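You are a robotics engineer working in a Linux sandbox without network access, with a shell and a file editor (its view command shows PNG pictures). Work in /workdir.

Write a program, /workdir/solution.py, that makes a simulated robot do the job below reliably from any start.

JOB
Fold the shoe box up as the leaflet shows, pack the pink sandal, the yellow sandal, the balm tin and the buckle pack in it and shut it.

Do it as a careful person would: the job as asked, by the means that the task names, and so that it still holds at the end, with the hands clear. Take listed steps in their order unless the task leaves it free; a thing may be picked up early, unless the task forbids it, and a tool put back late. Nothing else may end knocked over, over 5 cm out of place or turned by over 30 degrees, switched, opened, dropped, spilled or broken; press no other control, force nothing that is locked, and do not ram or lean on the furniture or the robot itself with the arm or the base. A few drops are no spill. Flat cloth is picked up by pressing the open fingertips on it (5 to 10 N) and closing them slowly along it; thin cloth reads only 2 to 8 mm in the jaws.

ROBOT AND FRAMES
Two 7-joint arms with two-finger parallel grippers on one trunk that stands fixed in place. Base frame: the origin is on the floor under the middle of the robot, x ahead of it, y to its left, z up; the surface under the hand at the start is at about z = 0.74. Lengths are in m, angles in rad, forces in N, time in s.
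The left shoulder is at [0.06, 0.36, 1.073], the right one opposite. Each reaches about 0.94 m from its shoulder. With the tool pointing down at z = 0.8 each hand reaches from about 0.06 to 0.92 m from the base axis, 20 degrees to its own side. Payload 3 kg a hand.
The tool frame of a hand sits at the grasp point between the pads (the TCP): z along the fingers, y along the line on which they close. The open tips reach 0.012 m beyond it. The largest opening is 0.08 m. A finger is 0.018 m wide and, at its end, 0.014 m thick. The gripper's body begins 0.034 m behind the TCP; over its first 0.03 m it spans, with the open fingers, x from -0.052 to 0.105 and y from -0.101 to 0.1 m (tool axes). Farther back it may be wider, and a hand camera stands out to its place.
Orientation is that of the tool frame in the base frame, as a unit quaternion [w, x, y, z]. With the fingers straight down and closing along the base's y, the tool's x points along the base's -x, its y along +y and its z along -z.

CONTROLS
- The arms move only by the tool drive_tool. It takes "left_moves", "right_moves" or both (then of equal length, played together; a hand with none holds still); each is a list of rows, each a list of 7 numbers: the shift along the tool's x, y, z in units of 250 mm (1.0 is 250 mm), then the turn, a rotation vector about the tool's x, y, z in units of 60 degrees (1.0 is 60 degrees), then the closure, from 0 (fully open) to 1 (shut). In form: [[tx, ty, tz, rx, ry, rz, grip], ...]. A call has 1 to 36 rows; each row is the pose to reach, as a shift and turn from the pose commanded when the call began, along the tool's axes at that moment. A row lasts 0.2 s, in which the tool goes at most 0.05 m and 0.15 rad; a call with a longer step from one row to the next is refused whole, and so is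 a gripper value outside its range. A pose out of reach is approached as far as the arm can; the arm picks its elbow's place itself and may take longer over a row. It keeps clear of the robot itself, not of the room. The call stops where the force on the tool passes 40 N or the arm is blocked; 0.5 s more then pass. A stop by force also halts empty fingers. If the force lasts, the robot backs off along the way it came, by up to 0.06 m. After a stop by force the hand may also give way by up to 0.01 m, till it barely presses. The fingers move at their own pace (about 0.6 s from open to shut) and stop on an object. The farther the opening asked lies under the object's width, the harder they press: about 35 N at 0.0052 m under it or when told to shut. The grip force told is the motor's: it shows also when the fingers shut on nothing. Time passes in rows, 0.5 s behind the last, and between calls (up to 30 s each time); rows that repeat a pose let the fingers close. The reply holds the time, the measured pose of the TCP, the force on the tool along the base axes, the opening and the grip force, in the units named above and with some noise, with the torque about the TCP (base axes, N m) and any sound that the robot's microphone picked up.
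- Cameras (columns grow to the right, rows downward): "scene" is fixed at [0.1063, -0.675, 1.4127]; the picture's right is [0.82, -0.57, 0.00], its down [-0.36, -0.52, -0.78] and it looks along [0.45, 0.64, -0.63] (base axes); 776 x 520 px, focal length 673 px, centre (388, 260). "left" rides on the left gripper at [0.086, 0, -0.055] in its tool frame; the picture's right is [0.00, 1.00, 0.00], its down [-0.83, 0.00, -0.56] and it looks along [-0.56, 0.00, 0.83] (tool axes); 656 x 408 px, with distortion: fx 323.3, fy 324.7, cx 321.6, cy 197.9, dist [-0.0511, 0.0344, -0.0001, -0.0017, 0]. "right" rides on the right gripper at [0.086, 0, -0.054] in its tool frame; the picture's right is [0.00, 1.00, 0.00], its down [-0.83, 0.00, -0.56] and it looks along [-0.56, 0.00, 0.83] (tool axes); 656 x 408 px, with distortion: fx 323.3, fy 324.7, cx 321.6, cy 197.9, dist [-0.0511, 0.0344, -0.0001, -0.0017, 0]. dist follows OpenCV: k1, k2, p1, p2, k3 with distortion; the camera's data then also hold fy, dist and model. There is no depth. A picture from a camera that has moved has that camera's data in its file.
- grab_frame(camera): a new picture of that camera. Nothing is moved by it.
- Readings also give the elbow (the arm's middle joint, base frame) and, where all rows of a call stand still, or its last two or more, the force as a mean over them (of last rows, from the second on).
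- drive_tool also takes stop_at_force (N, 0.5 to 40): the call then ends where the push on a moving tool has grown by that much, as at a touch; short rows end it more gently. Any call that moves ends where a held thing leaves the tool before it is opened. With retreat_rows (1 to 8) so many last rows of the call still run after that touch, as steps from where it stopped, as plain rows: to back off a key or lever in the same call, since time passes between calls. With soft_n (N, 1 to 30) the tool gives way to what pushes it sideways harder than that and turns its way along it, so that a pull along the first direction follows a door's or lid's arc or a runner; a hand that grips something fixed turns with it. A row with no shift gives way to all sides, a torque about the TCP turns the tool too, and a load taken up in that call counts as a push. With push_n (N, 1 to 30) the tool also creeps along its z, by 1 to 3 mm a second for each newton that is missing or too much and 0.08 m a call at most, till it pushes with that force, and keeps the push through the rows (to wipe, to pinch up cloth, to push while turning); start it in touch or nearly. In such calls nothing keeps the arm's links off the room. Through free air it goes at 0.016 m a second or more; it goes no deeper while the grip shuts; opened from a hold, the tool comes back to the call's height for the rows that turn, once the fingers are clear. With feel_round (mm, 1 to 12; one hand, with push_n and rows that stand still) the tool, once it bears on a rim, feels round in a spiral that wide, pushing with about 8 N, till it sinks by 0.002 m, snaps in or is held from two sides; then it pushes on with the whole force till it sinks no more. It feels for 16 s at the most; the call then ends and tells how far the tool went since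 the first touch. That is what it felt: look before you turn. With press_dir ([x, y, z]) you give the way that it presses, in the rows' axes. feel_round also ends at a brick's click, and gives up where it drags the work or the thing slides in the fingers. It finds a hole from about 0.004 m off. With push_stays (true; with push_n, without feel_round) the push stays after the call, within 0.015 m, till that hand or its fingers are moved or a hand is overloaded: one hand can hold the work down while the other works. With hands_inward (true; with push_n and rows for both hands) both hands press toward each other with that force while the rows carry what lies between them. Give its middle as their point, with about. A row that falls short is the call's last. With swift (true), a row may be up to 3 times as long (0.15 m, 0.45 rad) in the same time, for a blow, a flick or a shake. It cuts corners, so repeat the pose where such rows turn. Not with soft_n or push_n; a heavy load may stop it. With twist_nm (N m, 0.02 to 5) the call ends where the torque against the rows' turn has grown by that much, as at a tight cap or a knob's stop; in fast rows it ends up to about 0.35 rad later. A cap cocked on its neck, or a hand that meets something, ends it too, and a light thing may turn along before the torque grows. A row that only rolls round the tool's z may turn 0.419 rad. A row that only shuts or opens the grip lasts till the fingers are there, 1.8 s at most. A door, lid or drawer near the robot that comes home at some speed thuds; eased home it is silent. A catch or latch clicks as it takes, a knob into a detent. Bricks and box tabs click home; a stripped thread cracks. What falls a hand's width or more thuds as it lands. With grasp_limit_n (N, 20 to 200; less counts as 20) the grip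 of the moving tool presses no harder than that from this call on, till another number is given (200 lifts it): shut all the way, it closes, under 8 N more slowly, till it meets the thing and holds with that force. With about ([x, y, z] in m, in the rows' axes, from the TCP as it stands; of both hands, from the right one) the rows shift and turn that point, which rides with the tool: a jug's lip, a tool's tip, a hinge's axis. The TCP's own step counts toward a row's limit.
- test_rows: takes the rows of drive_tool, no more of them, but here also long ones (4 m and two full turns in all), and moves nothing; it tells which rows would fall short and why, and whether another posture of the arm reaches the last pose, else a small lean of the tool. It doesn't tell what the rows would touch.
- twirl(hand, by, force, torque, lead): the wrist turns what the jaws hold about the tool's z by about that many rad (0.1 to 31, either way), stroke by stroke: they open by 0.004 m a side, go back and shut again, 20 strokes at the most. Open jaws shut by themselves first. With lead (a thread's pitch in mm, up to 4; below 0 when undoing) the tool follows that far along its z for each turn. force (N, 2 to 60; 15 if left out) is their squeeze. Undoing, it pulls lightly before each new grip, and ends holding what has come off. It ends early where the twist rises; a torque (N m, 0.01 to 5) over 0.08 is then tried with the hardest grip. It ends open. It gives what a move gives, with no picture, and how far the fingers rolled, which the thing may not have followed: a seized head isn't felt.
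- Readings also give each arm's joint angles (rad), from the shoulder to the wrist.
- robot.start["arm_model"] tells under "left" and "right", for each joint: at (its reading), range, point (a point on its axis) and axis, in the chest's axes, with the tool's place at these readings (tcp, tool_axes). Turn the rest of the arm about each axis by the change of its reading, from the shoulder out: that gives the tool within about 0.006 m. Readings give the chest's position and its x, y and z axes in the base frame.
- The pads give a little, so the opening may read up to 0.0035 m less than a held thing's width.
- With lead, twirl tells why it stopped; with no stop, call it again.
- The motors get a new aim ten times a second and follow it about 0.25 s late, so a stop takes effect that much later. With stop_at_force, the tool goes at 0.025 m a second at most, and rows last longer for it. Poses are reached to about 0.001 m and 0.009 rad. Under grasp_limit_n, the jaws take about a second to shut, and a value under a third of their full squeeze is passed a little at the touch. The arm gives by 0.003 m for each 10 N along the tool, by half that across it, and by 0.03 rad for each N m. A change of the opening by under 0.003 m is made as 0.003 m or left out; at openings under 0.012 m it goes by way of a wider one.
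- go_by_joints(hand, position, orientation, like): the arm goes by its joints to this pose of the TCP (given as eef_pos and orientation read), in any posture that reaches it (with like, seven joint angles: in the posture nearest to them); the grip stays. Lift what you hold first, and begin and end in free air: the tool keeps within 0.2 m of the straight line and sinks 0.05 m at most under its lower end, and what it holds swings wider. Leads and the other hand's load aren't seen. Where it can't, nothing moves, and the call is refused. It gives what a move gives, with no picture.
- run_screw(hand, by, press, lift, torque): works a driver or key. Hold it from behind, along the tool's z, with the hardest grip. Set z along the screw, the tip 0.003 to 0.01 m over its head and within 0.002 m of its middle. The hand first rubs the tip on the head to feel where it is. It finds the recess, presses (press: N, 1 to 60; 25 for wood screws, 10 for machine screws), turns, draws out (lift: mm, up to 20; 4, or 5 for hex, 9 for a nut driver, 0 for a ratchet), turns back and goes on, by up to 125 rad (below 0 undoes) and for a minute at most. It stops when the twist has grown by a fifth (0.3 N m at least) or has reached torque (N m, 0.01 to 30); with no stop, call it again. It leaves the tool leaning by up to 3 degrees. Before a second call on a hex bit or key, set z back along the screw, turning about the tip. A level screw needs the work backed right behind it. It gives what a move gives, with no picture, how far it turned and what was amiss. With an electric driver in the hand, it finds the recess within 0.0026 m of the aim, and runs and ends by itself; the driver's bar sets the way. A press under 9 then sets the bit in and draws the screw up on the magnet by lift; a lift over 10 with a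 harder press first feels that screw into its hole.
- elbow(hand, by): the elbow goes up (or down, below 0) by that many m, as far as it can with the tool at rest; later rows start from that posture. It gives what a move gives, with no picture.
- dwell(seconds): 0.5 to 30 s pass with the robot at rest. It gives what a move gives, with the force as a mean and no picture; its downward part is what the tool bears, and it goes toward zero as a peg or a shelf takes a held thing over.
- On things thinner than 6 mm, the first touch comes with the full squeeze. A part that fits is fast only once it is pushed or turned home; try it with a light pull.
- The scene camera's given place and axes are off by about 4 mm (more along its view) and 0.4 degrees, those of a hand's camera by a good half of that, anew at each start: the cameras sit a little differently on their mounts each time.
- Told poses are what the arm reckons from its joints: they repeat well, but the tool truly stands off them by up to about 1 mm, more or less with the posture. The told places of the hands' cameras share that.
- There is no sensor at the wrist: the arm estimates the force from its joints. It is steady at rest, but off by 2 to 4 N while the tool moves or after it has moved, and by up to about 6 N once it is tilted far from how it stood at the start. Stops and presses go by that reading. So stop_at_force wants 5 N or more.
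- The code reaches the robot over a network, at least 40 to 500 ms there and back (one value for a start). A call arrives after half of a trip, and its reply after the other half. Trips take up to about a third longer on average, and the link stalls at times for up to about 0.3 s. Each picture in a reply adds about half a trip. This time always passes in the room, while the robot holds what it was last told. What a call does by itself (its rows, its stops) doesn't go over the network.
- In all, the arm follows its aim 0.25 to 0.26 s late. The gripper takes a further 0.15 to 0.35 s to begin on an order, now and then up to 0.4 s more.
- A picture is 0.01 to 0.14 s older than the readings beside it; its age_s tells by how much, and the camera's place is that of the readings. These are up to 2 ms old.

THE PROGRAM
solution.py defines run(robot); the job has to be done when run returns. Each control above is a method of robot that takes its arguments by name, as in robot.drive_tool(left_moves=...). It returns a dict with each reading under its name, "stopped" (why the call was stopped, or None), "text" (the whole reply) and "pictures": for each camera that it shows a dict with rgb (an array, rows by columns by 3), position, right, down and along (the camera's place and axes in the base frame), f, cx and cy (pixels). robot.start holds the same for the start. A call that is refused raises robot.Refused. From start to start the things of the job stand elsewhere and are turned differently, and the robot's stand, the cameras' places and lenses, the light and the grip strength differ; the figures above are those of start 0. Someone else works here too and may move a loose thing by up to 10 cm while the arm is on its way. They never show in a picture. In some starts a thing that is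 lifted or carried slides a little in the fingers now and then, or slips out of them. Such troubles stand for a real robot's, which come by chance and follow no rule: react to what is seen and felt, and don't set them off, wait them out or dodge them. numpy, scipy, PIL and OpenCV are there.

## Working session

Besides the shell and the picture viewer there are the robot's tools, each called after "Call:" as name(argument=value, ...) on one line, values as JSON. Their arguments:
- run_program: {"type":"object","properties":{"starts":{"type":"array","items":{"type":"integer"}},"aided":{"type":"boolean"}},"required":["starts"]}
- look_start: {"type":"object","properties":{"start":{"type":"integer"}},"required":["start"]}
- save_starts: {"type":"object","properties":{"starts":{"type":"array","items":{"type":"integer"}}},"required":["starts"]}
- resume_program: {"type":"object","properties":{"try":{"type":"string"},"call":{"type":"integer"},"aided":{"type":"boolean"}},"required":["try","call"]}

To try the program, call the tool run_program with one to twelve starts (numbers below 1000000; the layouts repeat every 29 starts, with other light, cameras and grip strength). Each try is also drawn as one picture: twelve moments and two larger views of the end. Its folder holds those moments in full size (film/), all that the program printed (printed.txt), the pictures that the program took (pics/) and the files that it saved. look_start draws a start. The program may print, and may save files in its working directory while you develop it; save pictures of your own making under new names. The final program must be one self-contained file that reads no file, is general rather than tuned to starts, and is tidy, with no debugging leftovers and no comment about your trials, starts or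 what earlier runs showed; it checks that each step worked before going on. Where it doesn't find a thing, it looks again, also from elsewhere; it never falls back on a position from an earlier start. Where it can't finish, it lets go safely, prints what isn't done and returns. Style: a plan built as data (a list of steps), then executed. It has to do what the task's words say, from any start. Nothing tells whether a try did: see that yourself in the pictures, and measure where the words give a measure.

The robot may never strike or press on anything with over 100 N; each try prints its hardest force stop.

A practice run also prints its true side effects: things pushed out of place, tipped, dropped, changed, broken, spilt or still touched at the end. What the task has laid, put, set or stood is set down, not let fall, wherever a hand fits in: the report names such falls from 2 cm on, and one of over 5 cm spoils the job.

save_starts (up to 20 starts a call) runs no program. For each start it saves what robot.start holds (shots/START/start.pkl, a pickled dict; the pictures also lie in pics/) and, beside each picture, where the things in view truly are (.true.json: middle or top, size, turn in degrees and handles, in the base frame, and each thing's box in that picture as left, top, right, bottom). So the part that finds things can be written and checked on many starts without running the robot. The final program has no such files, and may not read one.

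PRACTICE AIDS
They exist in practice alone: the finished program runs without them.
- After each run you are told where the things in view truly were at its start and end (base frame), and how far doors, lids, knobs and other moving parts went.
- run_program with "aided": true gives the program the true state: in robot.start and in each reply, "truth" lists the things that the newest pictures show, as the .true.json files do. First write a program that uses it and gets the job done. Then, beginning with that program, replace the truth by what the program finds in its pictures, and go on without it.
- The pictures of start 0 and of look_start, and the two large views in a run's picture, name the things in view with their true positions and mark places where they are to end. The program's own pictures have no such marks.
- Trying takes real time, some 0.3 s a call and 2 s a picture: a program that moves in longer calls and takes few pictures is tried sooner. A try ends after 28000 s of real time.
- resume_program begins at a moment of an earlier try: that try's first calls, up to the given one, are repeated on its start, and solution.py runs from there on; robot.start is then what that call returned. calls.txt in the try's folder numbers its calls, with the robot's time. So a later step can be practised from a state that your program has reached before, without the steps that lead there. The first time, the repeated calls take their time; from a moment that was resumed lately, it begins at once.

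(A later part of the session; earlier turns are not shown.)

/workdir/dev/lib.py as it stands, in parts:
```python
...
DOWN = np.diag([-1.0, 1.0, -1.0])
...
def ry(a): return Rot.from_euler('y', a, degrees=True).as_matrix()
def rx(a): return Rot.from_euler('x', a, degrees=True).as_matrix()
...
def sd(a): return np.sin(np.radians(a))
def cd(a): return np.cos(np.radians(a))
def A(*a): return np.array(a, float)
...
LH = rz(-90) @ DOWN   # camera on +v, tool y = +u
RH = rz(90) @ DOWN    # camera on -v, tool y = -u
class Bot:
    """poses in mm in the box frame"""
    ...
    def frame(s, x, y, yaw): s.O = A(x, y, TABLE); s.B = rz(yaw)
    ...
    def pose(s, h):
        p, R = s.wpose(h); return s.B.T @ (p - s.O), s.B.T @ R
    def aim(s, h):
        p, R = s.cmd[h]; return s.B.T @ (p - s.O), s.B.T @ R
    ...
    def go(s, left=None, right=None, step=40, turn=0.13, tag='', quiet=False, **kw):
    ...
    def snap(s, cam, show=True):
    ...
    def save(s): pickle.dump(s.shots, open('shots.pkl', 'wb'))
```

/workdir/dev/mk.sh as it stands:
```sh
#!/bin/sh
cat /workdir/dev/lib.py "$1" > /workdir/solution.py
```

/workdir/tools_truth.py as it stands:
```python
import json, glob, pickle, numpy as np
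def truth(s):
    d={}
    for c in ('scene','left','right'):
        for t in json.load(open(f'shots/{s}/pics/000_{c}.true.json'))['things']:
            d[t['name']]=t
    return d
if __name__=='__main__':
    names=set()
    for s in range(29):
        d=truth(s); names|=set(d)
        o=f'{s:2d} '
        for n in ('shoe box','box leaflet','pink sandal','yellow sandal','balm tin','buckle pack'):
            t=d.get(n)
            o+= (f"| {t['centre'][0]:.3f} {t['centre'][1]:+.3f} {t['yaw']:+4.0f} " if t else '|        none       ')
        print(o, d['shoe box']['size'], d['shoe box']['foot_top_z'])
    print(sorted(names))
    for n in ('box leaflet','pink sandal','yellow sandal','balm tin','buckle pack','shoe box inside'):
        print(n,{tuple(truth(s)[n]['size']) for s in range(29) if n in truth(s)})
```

```bash
cd /workdir
cat > dev/e8.py <<'E'
def run(robot):
    b = Bot(robot); b.frame(520, 83, -1)
    Rr = rx(12) @ RH
    b.go(left=(A(-120, 200, 150), DOWN, 0), right=(A(30, -250, 200), RH, 0), quiet=True)
    for s, g in ((-1, 0), (1, 0)):
        h = A(-s * 45, -42, 0)
        b.go(right=[(h + A(0, 0, z), Rr, 0) for z in (100, 35, 22, 19)], quiet=True)
        b.go(right=[b.aim('right')] * 6, push_n=25, push_stays=True, tag='press')
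        R = ry(-s * 1) @ DOWN; pt = A(9 * s, 0, 12)
        T = lambda r, z: (A(s * (106.5 + r), 62, z) - R @ pt, R, g)
        b.go(left=[T(55, 90), T(55, 15), T(55, 6), T(55, 3), T(55, 1.5)], quiet=True)
        b.go(left=[T(55, 1.5)] * 5, push_n=4, quiet=True)
        z0 = (b.pose('left')[0] + R @ pt)[2]
        b.go(left=[T(55, z0 + 2), T(55, z0 + .3), T(55, z0 + .3)], tag=f'hover z0 {z0:.1f}')
        b.go(left=T(42, z0 + .3), stop_at_force=5, step=2, tag='edge')
        b.go(left=[b.pose('left')] * 6, push_n=5, press_dir=list(R.T @ A(-s, 0, 0)), tag='load')
        prev = 0
        for th in (10, 25, 45, 65):
            p = b.pose('left')[0] + R @ pt; print('   tip', (p - A(s * 106.5, 0, 0)).round(1))
            f = lambda a: A(s * 50 * cd(a), 0, 50 * sd(a))
            rows = [(p + f(a) - f(prev) - R @ pt, R) for a in list(np.linspace(prev, th, 6))[1:] + [th] * 1]
            m = min(30, (prev + th) / 2)
            b.go(left=rows, push_n=5, press_dir=list(R.T @ A(-s * cd(m), 0, -sd(m))), tag=f'th{th}')
            b.snap('right'); prev = th
        b.go(left=[T(55, 50), T(55, 90)], tag='off'); b.snap('scene')
        b.go(right=(h + A(0, 0, 100), Rr), quiet=True)
    b.save()
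E
dev/mk.sh dev/e8.py
```

```text
(no output)
```

Call:
run_program(starts=[6], aided=true)

```text
start 6: the program crashed; ended at 34 s after 26 calls; force stops 1, the hardest at 40 N; side effects: bx box is still touched; picture: runs/019_start6/film.png
truly, at the start (base frame, m): shoe box middle [0.52, 0.083, 0.741], turned 179.0 degrees; pink sandal middle [0.551, 0.42, 0.76], turned 135.0 degrees; shoe box inside top [0.52, 0.081, 0.743], turned 179.0 degrees; yellow sandal middle [0.431, -0.363, 0.76], turned -143.0 degrees; balm tin middle [0.694, 0.428, 0.75], turned -2.0 degrees; buckle pack middle [0.591, -0.322, 0.751], turned -34.0 degrees; shoe box inner wall middle [0.523, 0.245, 0.741], turned to -0.0 degrees (shut 90.0, open 0.0); shoe box wall top middle [0.522, 0.217, 0.741], turned to -0.0 degrees (shut 90.0, open 0.0); shoe box lid flap middle [0.514, -0.221, 0.741], turned to 0.0 degrees (shut 90.0, open 0.0); shoe box front wall middle [0.522, 0.189, 0.741], turned to -0.0 degrees (shut 90.0, open 0.0); shoe box left lid wing middle [0.637, -0.13, 0.741], turned to 0.0 degrees (shut 90.0, open 0.0); shoe box lid middle [0.516, -0.124, 0.741], turned to 0.0 degrees (shut 90.0, open 0.0); shoe box left front ear middle [0.653, 0.188, 0.741], turned to -0.0 degrees (shut 90.0, open 0.0); shoe box right front ear middle [0.391, 0.193, 0.741], turned to -0.0 degrees (shut 90.0, open 0.0); shoe box left back ear middle [0.649, -0.025, 0.741], turned to 0.0 degrees (shut 90.0, open 0.0); shoe box back wall middle [0.518, -0.023, 0.741], turned to -0.0 degrees (shut 90.0, open 0.0)
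truly, at the end (base frame, m): shoe box middle [0.524, 0.088, 0.741], turned 179.0 degrees; pink sandal middle [0.551, 0.42, 0.76], turned 135.0 degrees; shoe box inside top [0.524, 0.086, 0.743], turned 179.0 degrees; yellow sandal middle [0.431, -0.363, 0.76], turned -143.0 degrees; balm tin middle [0.694, 0.428, 0.75], turned -2.0 degrees; buckle pack middle [0.591, -0.322, 0.751], turned -34.0 degrees; shoe box back wall middle [0.522, -0.018, 0.742], turned to 0.0 degrees (shut 90.0, open 0.0); shoe box right side middle [0.393, 0.09, 0.742], turned to 0.0 degrees (shut 90.0, open 0.0); shoe box right back ear middle [0.391, -0.015, 0.742], turned to 0.0 degrees (shut 90.0, open 0.0); shoe box right front ear middle [0.395, 0.198, 0.742], turned to 0.0 degrees (shut 90.0, open 0.0); shoe box front wall middle [0.526, 0.194, 0.742], turned to 0.0 degrees (shut 90.0, open 0.0); shoe box wall top middle [0.527, 0.222, 0.742], turned to -0.0 degrees (shut 90.0, open 0.0); shoe box lid middle [0.52, -0.119, 0.742], turned to -0.0 degrees (shut 90.0, open 0.0); shoe box inner wall middle [0.527, 0.249, 0.742], turned to -0.0 degrees (shut 90.0, open 0.0); shoe box right lid wing middle [0.399, -0.12, 0.742], turned to 0.0 degrees (shut 90.0, open 0.0); shoe box left side middle [0.655, 0.085, 0.742], turned to 0.0 degrees (shut 90.0, open 0.0)
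truly, parts that move: shoe box inner wall turns from 90 (shut) to 0 (open) degrees: -0 at the start, -0 to -0 on the way, -0 at the end; shoe box wall top turns from 90 (shut) to 0 (open) degrees: -0 at the start, -0 to -0 on the way, -0 at the end; shoe box lid flap turns from 90 (shut) to 0 (open) degrees: 0 at the start, 0 to 0 on the way, 0 at the end; shoe box front wall turns from 90 (shut) to 0 (open) degrees: -0 at the start, -0 to -0 on the way, 0 at the end; shoe box left lid wing turns from 90 (shut) to 0 (open) degrees: 0 at the start, 0 to 0 on the way, 0 at the end; shoe box lid turns from 90 (shut) to 0 (open) degrees: 0 at the start, 0 to 0 on the way, -0 at the end; shoe box left front ear turns from 90 (shut) to 0 (open) degrees: -0 at the start, -0 to -0 on the way, 0 at the end; shoe box right front ear turns from 90 (shut) to 0 (open) degrees: -0 at the start, -0 to -0 on the way, 0 at the end
ded pose is now the measured one
8 load l [-166.4   62.1   12.6] e[0. 0. 0.] F[-0.1  0.1 -1.3] g0.9 | r z17.6 F[ 0.   3.3 -0.6]
   tip [-51.1  62.1   0.4]
9 th10 l [-156.3   62.3   20.6] e[0. 0. 0.] F[-0.4 -0.8 -1.1] g0.0 | r z17.6 F[0.6 3.1 0. ]
10   [right] box [2. 3. 1.] yaw 179.0 tilt 0
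   tip [-41.   62.3   8.4]
11 th25 l [-144.5   62.4   30.2] e[0. 0. 0.] F[-0.7 -0.3  0. ] g0.0 | r z17.6 F[0.2 2.5 0.7]
12   [right] box [2. 3. 1.] yaw 179.0 tilt 0
   tip [-29.2  62.4  18. ]
13 th45 l [-129.    62.5   41.3] e[0. 0. 0.] F[0.2 0.3 0.4] g0.0 | r z17.6 F[ 0.7  3.2 -0.3]
14   [right] box [2. 3. 1.] yaw 179.0 tilt 0
   tip [-13.7  62.5  29.1]
15 th65 l [-109.    62.2   47.8] e[0. 0. 0.] F[-0.1  0.1 -0.5] g0.0 | r z17.6 F[ 0.5  3.1 -0.1]
16   [right] box [2. 3. 1.] yaw 179.0 tilt 0
17 off l [-170.5   62.4  101.6] e[-0.2  0.4 -0.6] F[ 0.7 -0.1 -0.2] g0.0 | r z17.6 F[1.  2.9 0.1]
18   [scene] box [3. 3. 2.] yaw 179.0 tilt 0
21 press l z102.2 F[0.2 0.5 0.3] | r [-43.3 -39.6  17. ] e[0. 0. 0.] F[-5.8 -5.  23.7] g0.0
   ! left hand out of reach, approached as far as the arm can: row 1 (row 1: the arm would meet the other arm; short by 0.028 m and 0.0 rad)
   ! left hand out of reach, approached as far as the arm can: row 1 (row 1: the arm would meet the robot's body; short by 0.03 m and 0.0 rad)
   ! left hand out of reach, approached as far as the arm can: row 2 (row 2: the arm would meet the other arm; short by 0.011 m and 0.0 rad)
24 hover z0 87.2 l [-92.   62.5 100.6] e[0. 0. 0.] F[-0.2  0.2 -0.4] g0.0 | r z17.0 F[-4.8 -6.1 23.8]
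   ! left hand out of reach, approached as far as the arm can: row 3 (row 3: the arm would meet the other arm; short by 0.005 m and 0.0 rad)
Traceback (most recent call last):
  File "solution.py", line 97, in run
    b.go(left=T(42, z0 + .3), stop_at_force=5, step=2, tag='edge')
    ~~~~^^^^^^^^^^^^^^^^^^^^^^^^^^^^^^^^^^^^^^^^^^^^^^^^^^^^^^^^^^
  File "solution.py", line 55, in go
    s.last = s.r.drive_tool(**args, **kw); s.n += 1
             ~~~~~~~~~~~~~~^^^^^^^^^^^^^^
Refused: row 1 steps farther than a row can; nothing moved
```

```bash
cd /workdir; ls; cat dev/lib.py; cat dev/e8.py; cat dev/vis.py; cat dev/mk.sh
```

```text
dev
pics
runs
shots
solution.py
start0
tmp
tools_montage.py
tools_truth.py
import numpy as np, cv2, pickle
np.set_printoptions(suppress=True)
from scipy.spatial.transform import Rotation as Rot

DOWN = np.diag([-1.0, 1.0, -1.0])
def rz(a): return Rot.from_euler('z', a, degrees=True).as_matrix()
def ry(a): return Rot.from_euler('y', a, degrees=True).as_matrix()
def rx(a): return Rot.from_euler('x', a, degrees=True).as_matrix()
def q2m(q): return Rot.from_quat([q[1], q[2], q[3], q[0]]).as_matrix()
def sd(a): return np.sin(np.radians(a))
def cd(a): return np.cos(np.radians(a))
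def A(*a): return np.array(a, float)
TABLE = 740.0
LH = rz(-90) @ DOWN   # camera on +v, tool y = +u
RH = rz(90) @ DOWN    # camera on -v, tool y = -u

class Bot:
    """poses in mm in the box frame"""
    def __init__(s, robot):
        s.r = robot; s.last = robot.start
        s.O = A(0, 0, TABLE); s.B = np.eye(3)
        s.cmd = {h: s.wpose(h) for h in ('left', 'right')}
        s.g = {h: s.last[h + '_finger_gap'] * 1000 for h in s.cmd}
        s.g = {h: 80 if g > 79 else 0 if g < 1 else g for h, g in s.g.items()}
        s.n = 0; s.T = {}; s.shots = []
    def frame(s, x, y, yaw): s.O = A(x, y, TABLE); s.B = rz(yaw)
    def wpose(s, h): return np.array(s.last[h + '_eef_pos']) * 1000, q2m(s.last[h + '_orientation'])
    def pose(s, h):
        p, R = s.wpose(h); return s.B.T @ (p - s.O), s.B.T @ R
    def aim(s, h):
        p, R = s.cmd[h]; return s.B.T @ (p - s.O), s.B.T @ R
    def force(s, h): return s.B.T @ np.array(s.last[h + '_force'])
    def go(s, left=None, right=None, step=40, turn=0.13, tag='', quiet=False, **kw):
        paths = {h: (p if isinstance(p, list) else [p]) for h, p in (('left', left), ('right', right)) if p is not None}
        N = max(len(p) for p in paths.values())
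        cur = {h: s.cmd[h] + (s.g[h],) for h in paths}; seq = {h: [] for h in paths}
        for i in range(N):
            nxt = {}
            for h, p in paths.items():
                w = p[min(i, len(p) - 1)]
                nxt[h] = (s.O + s.B @ np.array(w[0], float), s.B @ w[1], w[2] if len(w) > 2 else cur[h][2])
            n = max(int(max(np.linalg.norm(nxt[h][0] - cur[h][0]) / step, Rot.from_matrix(cur[h][1].T @ nxt[h][1]).magnitude() / turn) - 1e-6) + 1 for h in paths)
            for h in paths:
                a, b = cur[h], nxt[h]; w = Rot.from_matrix(a[1].T @ b[1]).as_rotvec()
                for k in range(1, n + 1):
                    t = k / n
                    seq[h].append((a[0] + t * (b[0] - a[0]), a[1] @ Rot.from_rotvec(w * t).as_matrix(), a[2] + t * (b[2] - a[2])))
            cur = nxt
        M = len(next(iter(seq.values())))
        for i in range(0, M, 36):
            args = {}
            for h in paths:
                p0, R0 = s.cmd[h]
                args[h + '_moves'] = [[float(x) for x in list(R0.T @ (p - p0) / 250) + list(Rot.from_matrix(R0.T @ R).as_rotvec() / (np.pi / 3)) + [np.clip(1 - g / 80, 0, 1)]] for p, R, g in seq[h][i:i + 36]]
            s.last = s.r.drive_tool(**args, **kw); s.n += 1
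            for h in paths:
                e = seq[h][i:i + 36][-1]; s.cmd[h] = e[:2]; s.g[h] = e[2]
                err = np.linalg.norm(s.wpose(h)[0] - e[0])
                if s.last['stopped'] or err > 12 or 'push_n' in kw or 'soft_n' in kw: s.cmd[h] = s.wpose(h)
            for ln in s.last['text'].split('\n'):
                if not ln.startswith(('left_', 'right_', 'chest', 'clock', 'stops so', 'truth')) and 'joints allow' not in ln and 'as much as was asked' not in ln: print('   !', ln[:330])
            with open('log.txt', 'a') as f: f.write(f'--- {s.n} {tag}\n' + s.last['text'] + '\n')
            if s.last['stopped']: break
        if not quiet:
            print(f'{s.n}', tag, ' | '.join(f"{h[0]} {np.round(s.pose(h)[0], 1)} e{np.round(s.pose(h)[0] - s.aim(h)[0], 1)} F{np.round(s.force(h), 1)} g{s.last[h + '_finger_gap'] * 1000:.1f}" if h in paths else f"{h[0]} z{s.pose(h)[0][2]:.1f} F{np.round(s.force(h), 1)}" for h in ('left', 'right')))
        return s.last
    def snap(s, cam, show=True):
        r = s.r.grab_frame(camera=cam); s.n += 1
        s.shots.append(r['pictures'][cam])
        if 'truth' in r:
            T = r['truth']; T = T['things'] if isinstance(T, dict) else T
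            o = []
            for t in T:
                s.T[t['name']] = t
                if t['name'] == 'shoe box':
                    c = s.B.T @ (np.array(t['centre']) * 1000 - s.O)
                    o.append(f"box {np.round(c)} yaw {t['yaw']} tilt {t['tilt']}")
                elif 'now' in t and abs(t['now']) > 0.4:
                    o.append(''.join(w[0] for w in t['name'].split()[2:]) + f"={t['now']:.0f}")
            if show: print(f'{s.n}   [{cam}]', ' '.join(o))
        return r['pictures'][cam]
    def save(s): pickle.dump(s.shots, open('shots.pkl', 'wb'))
def run(robot):
    b = Bot(robot); b.frame(520, 83, -1)
    Rr = rx(12) @ RH
    b.go(left=(A(-120, 200, 150), DOWN, 0), right=(A(30, -250, 200), RH, 0), quiet=True)
    for s, g in ((-1, 0), (1, 0)):
        h = A(-s * 45, -42, 0)
        b.go(right=[(h + A(0, 0, z), Rr, 0) for z in (100, 35, 22, 19)], quiet=True)
        b.go(right=[b.aim('right')] * 6, push_n=25, push_stays=True, tag='press')
        R = ry(-s * 1) @ DOWN; pt = A(9 * s, 0, 12)
        T = lambda r, z: (A(s * (106.5 + r), 62, z) - R @ pt, R, g)
        b.go(left=[T(55, 90), T(55, 15), T(55, 6), T(55, 3), T(55, 1.5)], quiet=True)
        b.go(left=[T(55, 1.5)] * 5, push_n=4, quiet=True)
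        z0 = (b.pose('left')[0] + R @ pt)[2]
        b.go(left=[T(55, z0 + 2), T(55, z0 + .3), T(55, z0 + .3)], tag=f'hover z0 {z0:.1f}')
        b.go(left=T(42, z0 + .3), stop_at_force=5, step=2, tag='edge')
        b.go(left=[b.pose('left')] * 6, push_n=5, press_dir=list(R.T @ A(-s, 0, 0)), tag='load')
        prev = 0
        for th in (10, 25, 45, 65):
            p = b.pose('left')[0] + R @ pt; print('   tip', (p - A(s * 106.5, 0, 0)).round(1))
            f = lambda a: A(s * 50 * cd(a), 0, 50 * sd(a))
            rows = [(p + f(a) - f(prev) - R @ pt, R) for a in list(np.linspace(prev, th, 6))[1:] + [th] * 1]
            m = min(30, (prev + th) / 2)
            b.go(left=rows, push_n=5, press_dir=list(R.T @ A(-s * cd(m), 0, -sd(m))), tag=f'th{th}')
            b.snap('right'); prev = th
        b.go(left=[T(55, 50), T(55, 90)], tag='off'); b.snap('scene')
        b.go(right=(h + A(0, 0, 100), Rr), quiet=True)
    b.save()
import pickle, cv2, numpy as np, glob, sys
def project(p,P):
    d=P-p['position']; z=d@p['along']; x=d@p['right']/z; y=d@p['down']/z
    if 'dist' in p:
        k1,k2,p1,p2,k3=p['dist']; r=x*x+y*y; f=1+k1*r+k2*r*r+k3*r**3
        x,y=x*f+2*p1*x*y+p2*(r+2*x*x), y*f+p1*(r+2*y*y)+2*p2*x*y
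    return p['f']*x+p['cx'], p.get('fy',p['f'])*y+p['cy']
def last(k=1): return sorted(glob.glob('/workdir/runs/*'),key=lambda d:int(d.split('/')[-1].split('_')[0]))[-k]
def bright(im,g=0.65): return (255*(im/255.)**g).astype('u1')
def grid(ims,n):
    h=max(i.shape[0] for i in ims); w=max(i.shape[1] for i in ims)
    ims=[cv2.copyMakeBorder(i,0,h-i.shape[0],0,w-i.shape[1],0) for i in ims]
    while len(ims)%n: ims.append(ims[0]*0)
    return np.vstack([np.hstack(ims[i:i+n]) for i in range(0,len(ims),n)])
if __name__=='__main__':
    # vis.py [cols] [indices...]: the pictures the last run took
    s=pickle.load(open(last()+'/shots.pkl','rb'))
    idx=[int(a) for a in sys.argv[2:]] or range(len(s))
    ims=[]
    for i in idx:
        p=s[i]; im=p['rgb'][:,:,::-1]
        if 'dist' in p: im=cv2.rotate(im,cv2.ROTATE_180)
        else: im=cv2.resize(im,(609,408),interpolation=cv2.INTER_AREA)
        im=bright(im,0.75); cv2.putText(im,str(i),(5,25),0,0.8,(0,255,255),2); ims.append(im)
    cv2.imwrite('/workdir/tmp/a.png',grid(ims,int(sys.argv[1]) if len(sys.argv)>1 else 2))
#!/bin/sh
cat /workdir/dev/lib.py "$1" > /workdir/solution.py
```

View /workdir/start0/pics/000_scene.png

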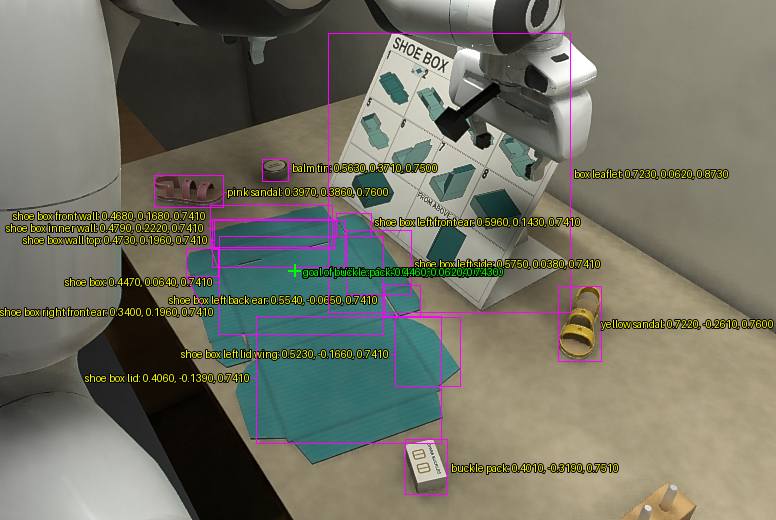

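```bash
cd /workdir; cat runs/019_start6/printed.txt | cut -c1-260; python3 tools_truth.py; ls tmp pics runs; cat shots/0/pics/000_scene.true.json | head -c 5000
```

```text
3 press l z150.3 F[0.6 0.  0.4] | r [ 46.8 -39.2  17.2] e[0. 0. 0.] F[-6.  -7.2 23.9] g0.0
6 hover z0 0.3 l [-170.    62.    12.6] e[ 0.3  0.  -0.2] F[-1.8  1.   1.8] g0.0 | r z17.2 F[-4.3 -4.8 23.2]
7 edge l [-169.4   62.4   12.5] e[0. 0. 0.] F[0.9 1.6 1.6] g0.0 | r z17.2 F[-4.1 -4.7 23. ]
   ! stopped in row 4 (left hand): the force on the tool passed its limit at 40 N (the readings are from after the stop); the commanded pose is now the measured one
8 load l [-166.4   62.1   12.6] e[0. 0. 0.] F[-0.1  0.1 -1.3] g0.9 | r z17.6 F[ 0.   3.3 -0.6]
   tip [-51.1  62.1   0.4]
9 th10 l [-156.3   62.3   20.6] e[0. 0. 0.] F[-0.4 -0.8 -1.1] g0.0 | r z17.6 F[0.6 3.1 0. ]
10   [right] box [2. 3. 1.] yaw 179.0 tilt 0
   tip [-41.   62.3   8.4]
11 th25 l [-144.5   62.4   30.2] e[0. 0. 0.] F[-0.7 -0.3  0. ] g0.0 | r z17.6 F[0.2 2.5 0.7]
12   [right] box [2. 3. 1.] yaw 179.0 tilt 0
   tip [-29.2  62.4  18. ]
13 th45 l [-129.    62.5   41.3] e[0. 0. 0.] F[0.2 0.3 0.4] g0.0 | r z17.6 F[ 0.7  3.2 -0.3]
14   [right] box [2. 3. 1.] yaw 179.0 tilt 0
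   tip [-13.7  62.5  29.1]
15 th65 l [-109.    62.2   47.8] e[0. 0. 0.] F[-0.1  0.1 -0.5] g0.0 | r z17.6 F[ 0.5  3.1 -0.1]
16   [right] box [2. 3. 1.] yaw 179.0 tilt 0
17 off l [-170.5   62.4  101.6] e[-0.2  0.4 -0.6] F[ 0.7 -0.1 -0.2] g0.0 | r z17.6 F[1.  2.9 0.1]
18   [scene] box [3. 3. 2.] yaw 179.0 tilt 0
21 press l z102.2 F[0.2 0.5 0.3] | r [-43.3 -39.6  17. ] e[0. 0. 0.] F[-5.8 -5.  23.7] g0.0
   ! left hand out of reach, approached as far as the arm can: row 1 (row 1: the arm would meet the other arm; short by 0.028 m and 0.0 rad)
   ! left hand out of reach, approached as far as the arm can: row 1 (row 1: the arm would meet the robot's body; short by 0.03 m and 0.0 rad)
   ! left hand out of reach, approached as far as the arm can: row 2 (row 2: the arm would meet the other arm; short by 0.011 m and 0.0 rad)
24 hover z0 87.2 l [-92.   62.5 100.6] e[0. 0. 0.] F[-0.2  0.2 -0.4] g0.0 | r z17.0 F[-4.8 -6.1 23.8]
   ! left hand out of reach, approached as far as the arm can: row 3 (row 3: the arm would meet the other arm; short by 0.005 m and 0.0 rad)
Traceback (most recent call last):
  File "solution.py", line 97, in run
    b.go(left=T(42, z0 + .3), stop_at_force=5, step=2, tag='edge')
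    ~~~~^^^^^^^^^^^^^^^^^^^^^^^^^^^^^^^^^^^^^^^^^^^^^^^^^^^^^^^^^^
  File "solution.py", line 55, in go
    s.last = s.r.drive_tool(**args, **kw); s.n += 1
             ~~~~~~~~~~~~~~^^^^^^^^^^^^^^
Refused: row 1 steps farther than a row can; nothing moved
 0 | 0.447 +0.064 +169 | 0.723 +0.062  -89 | 0.397 +0.386  -42 | 0.722 -0.261 -149 | 0.563 +0.371 +171 | 0.401 -0.319 -111  [0.213, 0.163, 0.003] [0.74, 0.743]
 1 | 0.512 -0.037 -174 |        none       | 0.478 +0.281  -18 | 0.479 -0.457  +86 | 0.698 +0.233 +132 | 0.725 -0.339  +82  [0.213, 0.163, 0.003] [0.74, 0.743]
 2 | 0.572 -0.012 +173 |        none       | 0.549 +0.382 -152 | 0.466 -0.420  -12 | 0.464 +0.259 -119 | 0.705 -0.372 +122  [0.213, 0.163, 0.003] [0.74, 0.743]
 3 | 0.541 +0.088 -176 |        none       | 0.404 +0.426  -39 | 0.344 -0.231 -156 | 0.553 +0.425  -90 | 0.566 -0.348  +30  [0.213, 0.163, 0.003] [0.74, 0.743]
 4 | 0.663 -0.010 +171 |        none       | 0.614 +0.337  -68 | 0.514 -0.421  +68 | 0.699 +0.229  -95 | 0.694 -0.425  +81  [0.213, 0.163, 0.003] [0.74, 0.743]
 5 | 0.437 +0.092 +151 | 0.771 -0.071  -98 | 0.351 +0.378  +91 | 0.302 -0.383  +53 | 0.429 +0.372  +76 | 0.476 -0.248  -82  [0.213, 0.163, 0.003] [0.74, 0.743]
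 6 | 0.520 +0.083 +179 |        none       | 0.551 +0.420 +135 | 0.431 -0.363 -143 | 0.694 +0.428   -2 | 0.591 -0.322  -34  [0.213, 0.163, 0.003] [0.74, 0.743]
 7 | 0.630 +0.145 -170 |        none       | 0.557 +0.462 -135 | 0.753 -0.349 -165 | 0.729 +0.418 -124 | 0.609 -0.254  +69  [0.213, 0.163, 0.003] [0.74, 0.743]
 8 | 0.530 +0.039 +179 |        none       | 0.647 +0.299  +64 |        none       | 0.419 +0.292  +74 | 0.535 -0.367 -133  [0.213, 0.163, 0.003] [0.74, 0.743]
 9 | 0.530 +0.037 -172 |        none       | 0.432 +0.278  +83 | 0.364 -0.370 -143 | 0.409 +0.412  +54 | 0.462 -0.437  -94  [0.213, 0.163, 0.003] [0.74, 0.743]
10 | 0.586 +0.103 +156 |        none       | 0.843 +0.347 -110 | 0.531 -0.304  -78 | 0.609 +0.344 +147 | 0.729 -0.200  -45  [0.213, 0.163, 0.003] [0.74, 0.743]
11 | 0.462 +0.055 +178 |        none       | 0.517 +0.427 -114 | 0.423 -0.350  -34 | 0.572 +0.310  +46 | 0.677 -0.215 -113  [0.213, 0.163, 0.003] [0.74, 0.743]
12 | 0.494 +0.050 +174 |        none       | 0.487 +0.390  -45 | 0.350 -0.331   -2 | 0.364 +0.364  -43 | 0.523 -0.348  +74  [0.213, 0.163, 0.003] [0.74, 0.743]
13 | 0.667 +0.134 +167 |        none       | 0.505 +0.386 -158 | 0.644 -0.375  -31 | 0.670 +0.388  +43 | 0.773 -0.283 +179  [0.213, 0.163, 0.003] [0.74, 0.743]
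14 | 0.501 +0.037 +156 | 0.860 -0.155  -90 | 0.548 +0.347  +67 | 0.532 -0.386 -162 | 0.840 +0.193  +14 | 0.602 -0.239  +97  [0.213, 0.163, 0.003] [0.74, 0.743]
15 | 0.431 +0.125 -149 | 0.790 +0.112  -84 | 0.334 +0.388  +12 | 0.358 -0.315 -106 | 0.576 +0.348  +38 | 0.565 -0.357  -54  [0.213, 0.163, 0.003] [0.74, 0.743]
16 | 0.522 +0.097 -175 |        none       | 0.419 +0.385 +167 | 0.414 -0.405 -136 | 0.750 +0.258 -134 | 0.554 -0.323 -135  [0.213, 0.163, 0.003] [0.74, 0.743]
17 | 0.469 +0.123 -171 | 0.755 +0.003  -85 | 0.383 +0.381  -36 | 0.474 -0.382 +139 | 0.674 +0.360 +174 | 0.422 -0.237 -165  [0.213, 0.163, 0.003] [0.74, 0.743]
18 | 0.464 +0.090 +161 | 0.786 -0.050  -97 | 0.437 +0.388 +169 | 0.514 -0.377  -60 | 0.660 +0.350 -106 | 0.394 -0.322 -146  [0.213, 0.163, 0.003] [0.74, 0.743]
19 | 0.601 +0.018 -156 |        none       | 0.548 +0.383   -4 | 0.642 -0.408 +122 | 0.532 +0.250 -144 | 0.516 -0.287  -79  [0.213, 0.163, 0.003] [0.74, 0.743]
20 | 0.455 +0.005 +148 | 0.808 -0.042  -98 | 0.447 +0.324   -2 | 0.548 -0.317 +159 | 0.717 +0.249  +19 | 0.570 -0.413  +91  [0.213, 0.163, 0.003] [0.74, 0.743]
21 | 0.343 +0.026 -176 | 0.683 -0.011 -101 | 0.406 +0.333  +70 | 0.489 -0.400  +79 | 0.612 +0.285  -44 | 0.389 -0.369   +1  [0.213, 0.163, 0.003] [0.74, 0.743]
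22 | 0.608 +0.069 -154 |        none       | 0.626 +0.397 -164 | 0.517 -0.359  -37 | 0.799 +0.295   -2 | 0.766 -0.342  -41  [0.213, 0.163, 0.003] [0.74, 0.743]
23 | 0.534 +0.152 +145 |        none       | 0.732 +0.387  +10 | 0.699 -0.351 -111 | 0.434 +0.438  -72 | 0.457 -0.274 -132  [0.213, 0.163, 0.003] [0.74, 0.743]
24 | 0.469 +0.176 +175 |        none       | 0.390 +0.435  +29 | 0.378 -0.353 -130 | 0.712 +0.419 +132 | 0.533 -0.259   -9  [0.213, 0.163, 0.003] [0.74, 0.743]
25 | 0.461 +0.002 -165 |        none       | 0.465 +0.371 +157 | 0.465 -0.405  +47 | 0.572 +0.229 +165 | 0.607 -0.365 +103  [0.213, 0.163, 0.003] [0.74, 0.743]
26 | 0.516 -0.081 +153 |        none       | 0.754 +0.349 -157 | 0.561 -0.476 -147 | 0.721 +0.181  -39 | 0.648 -0.329 -112  [0.213, 0.163, 0.003] [0.74, 0.743]
27 | 0.646 +0.015 +143 |        none       | 0.520 +0.363 +106 | 0.549 -0.391 -172 | 0.659 +0.323 -150 | 0.847 -0.217  +47  [0.213, 0.163, 0.003] [0.74, 0.743]
28 | 0.478 +0.096 +154 |        none       | 0.556 +0.397  +15 | 0.399 -0.361  -99 | 0.416 +0.346  -73 | 0.704 -0.319 +120  [0.213, 0.163, 0.003] [0.74, 0.743]
['balm tin', 'box leaflet', 'buckle pack', 'guide pin', 'pink sandal', 'shoe box', 'shoe box back wall', 'shoe box front wall', 'shoe box inner wall', 'shoe box inside', 'shoe box left back ear', 'shoe box left front ear', 'shoe box left lid wing', 'shoe box left side', 'shoe box lid', 'shoe box lid flap', 'shoe box right back ear', 'shoe box right front ear', 'shoe box right lid wing', 'shoe box right side', 'shoe box wall top', 'yellow sandal']
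box leaflet {(0.42, 0.193, 0.265)}
pink sandal {(0.122, 0.048, 0.039)}
yellow sandal {(0.122, 0.048, 0.039)}
balm tin {(0.048, 0.048, 0.021)}
buckle pack {(0.052, 0.034, 0.022)}
shoe box inside {(0.186, 0.126)}
pics:

runs:
002_start1
004_start0
005_start6
006_start6
007_start6
008_start6
009_start6
010_start6
011_start6
012_start6
013_start6
014_start6
015_start6
016_start6
017_start6
018_start6
019_start6

tmp:
a.png
b.png
g.py
m.png
rect.py
top.py
{"time_s": 0.0, "things": [{"name": "shoe box", "centre": [0.447, 0.064, 0.741], "size": [0.213, 0.163, 0.003], "yaw": 169.0, "tilt": 0, "foot_top_z": [0.74, 0.743], "box": [219, 236, 383, 334]}, {"name": "pink sandal", "centre": [0.397, 0.386, 0.76], "size": [0.122, 0.048, 0.039], "yaw": -42.0, "tilt": 0, "foot_top_z": [0.74, 0.779], "box": [154, 175, 223, 207]}, {"name": "shoe box inside", "top": [0.446, 0.062, 0.743], "size": [0.186, 0.126], "yaw": 169.0}, {"name": "yellow sandal", "centre": [0.722, -0.261, 0.76], "size": [0.122, 0.048, 0.039], "yaw": -149.0, "tilt": 0, "foot_top_z": [0.74, 0.779], "box": [558, 286, 601, 361]}, {"name": "balm tin", "centre": [0.563, 0.371, 0.75], "size": [0.048, 0.048, 0.021], "yaw": 171.0, "tilt": 0, "foot_top_z": [0.74, 0.761], "box": [262, 159, 288, 181]}, {"name": "buckle pack", "centre": [0.401, -0.319, 0.751], "size": [0.052, 0.034, 0.022], "yaw": -111.0, "tilt": 0, "foot_top_z": [0.74, 0.762], "box": [405, 439, 447, 494]}, {"name": "shoe box left lid wing", "centre": [0.523, -0.166, 0.741], "handles": [[0.535, -0.18, 0.741]], "moves": "turns", "axis": [-0.2, -0.98, 0.0], "pivot": [0.505, -0.159, 0.741], "now": 0.0, "shut_open": [90.0, 0.0], "box": [395, 317, 460, 386]}, {"name": "shoe box left back ear", "centre": [0.554, -0.065, 0.741], "handles": [[0.54, -0.084, 0.741]], "moves":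 "turns", "axis": [-0.98, 0.2, 0.0], "pivot": [0.56, -0.039, 0.741], "now": 0.0, "shut_open": [90.0, 0.0], "box": [384, 285, 420, 317]}, {"name": "box leaflet", "centre": [0.723, 0.062, 0.873], "size": [0.42, 0.193, 0.265], "yaw": -89.0, "tilt": 0, "foot_top_z": [0.74, 1.005], "box": [328, 33, 570, 312]}, {"name": "shoe box inner wall", "centre": [0.479, 0.222, 0.741], "handles": [[0.482, 0.238, 0.741]], "moves": "turns", "axis": [0.98, -0.2, 0.0], "pivot": [0.474, 0.199, 0.741], "now": -0.0, "shut_open": [90.0, 0.0], "box": [210, 205, 332, 247]}, {"name": "shoe box wall top", "centre": [0.473, 0.196, 0.741], "moves": "turns", "axis": [0.98, -0.2, 0.0], "pivot": [0.473, 0.192, 0.741], "now": -0.0, "shut_open": [90.0, 0.0], "box": [214, 219, 334, 249]}, {"name": "shoe box front wall", "centre": [0.468, 0.168, 0.741], "moves": "turns", "axis": [0.98, -0.2, 0.0], "pivot": [0.463, 0.144, 0.741], "now": -0.0, "shut_open": [90.0, 0.0], "box": [212, 220, 345, 267]}, {"name": "shoe box left side", "centre": [0.575, 0.038, 0.741], "moves": "turns", "axis": [-0.2, -0.98, 0.0], "pivot": [0.551, 0.043, 0.741], "now": 0.0, "shut_open": [90.0, 0.0], "box": [346, 230, 411, 294]}, {"name": "shoe box left front ear", "centre": [0.596, 0.143, 0.741], "handles": [[0.591, 0.168, 0.741]], "moves": "turns", "axis": [0.98, -0.2, 0.0], "pivot": [0.591, 0.115, 0.741], "now": -0.0, "shut_open": [90.0, 0.0], "box": [336, 213, 371, 236]}, {"name": "shoe box right front ear", "centre": [0.34, 0.196, 0.741], "handles": [[0.348, 0.217, 0.741]], "moves": "turns", "axis": [0.98, -0.2, 0.0], "pivot": [0.333, 0.167, 0.741], "now": -0.0, "shut_open": [90.0, 0.0], "box": [186, 248, 218, 276]}, {"name": "shoe box lid", "centre": [0.406, -0.139, 0.741], "moves": "turns", "axis": [-0.98, 0.2, 0.0], "pivot": [0.421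, -0.064, 0.741], "now": 0.0, "shut_open": [90.0, 0.0], "box": [256, 316, 441, 443]}]}
```

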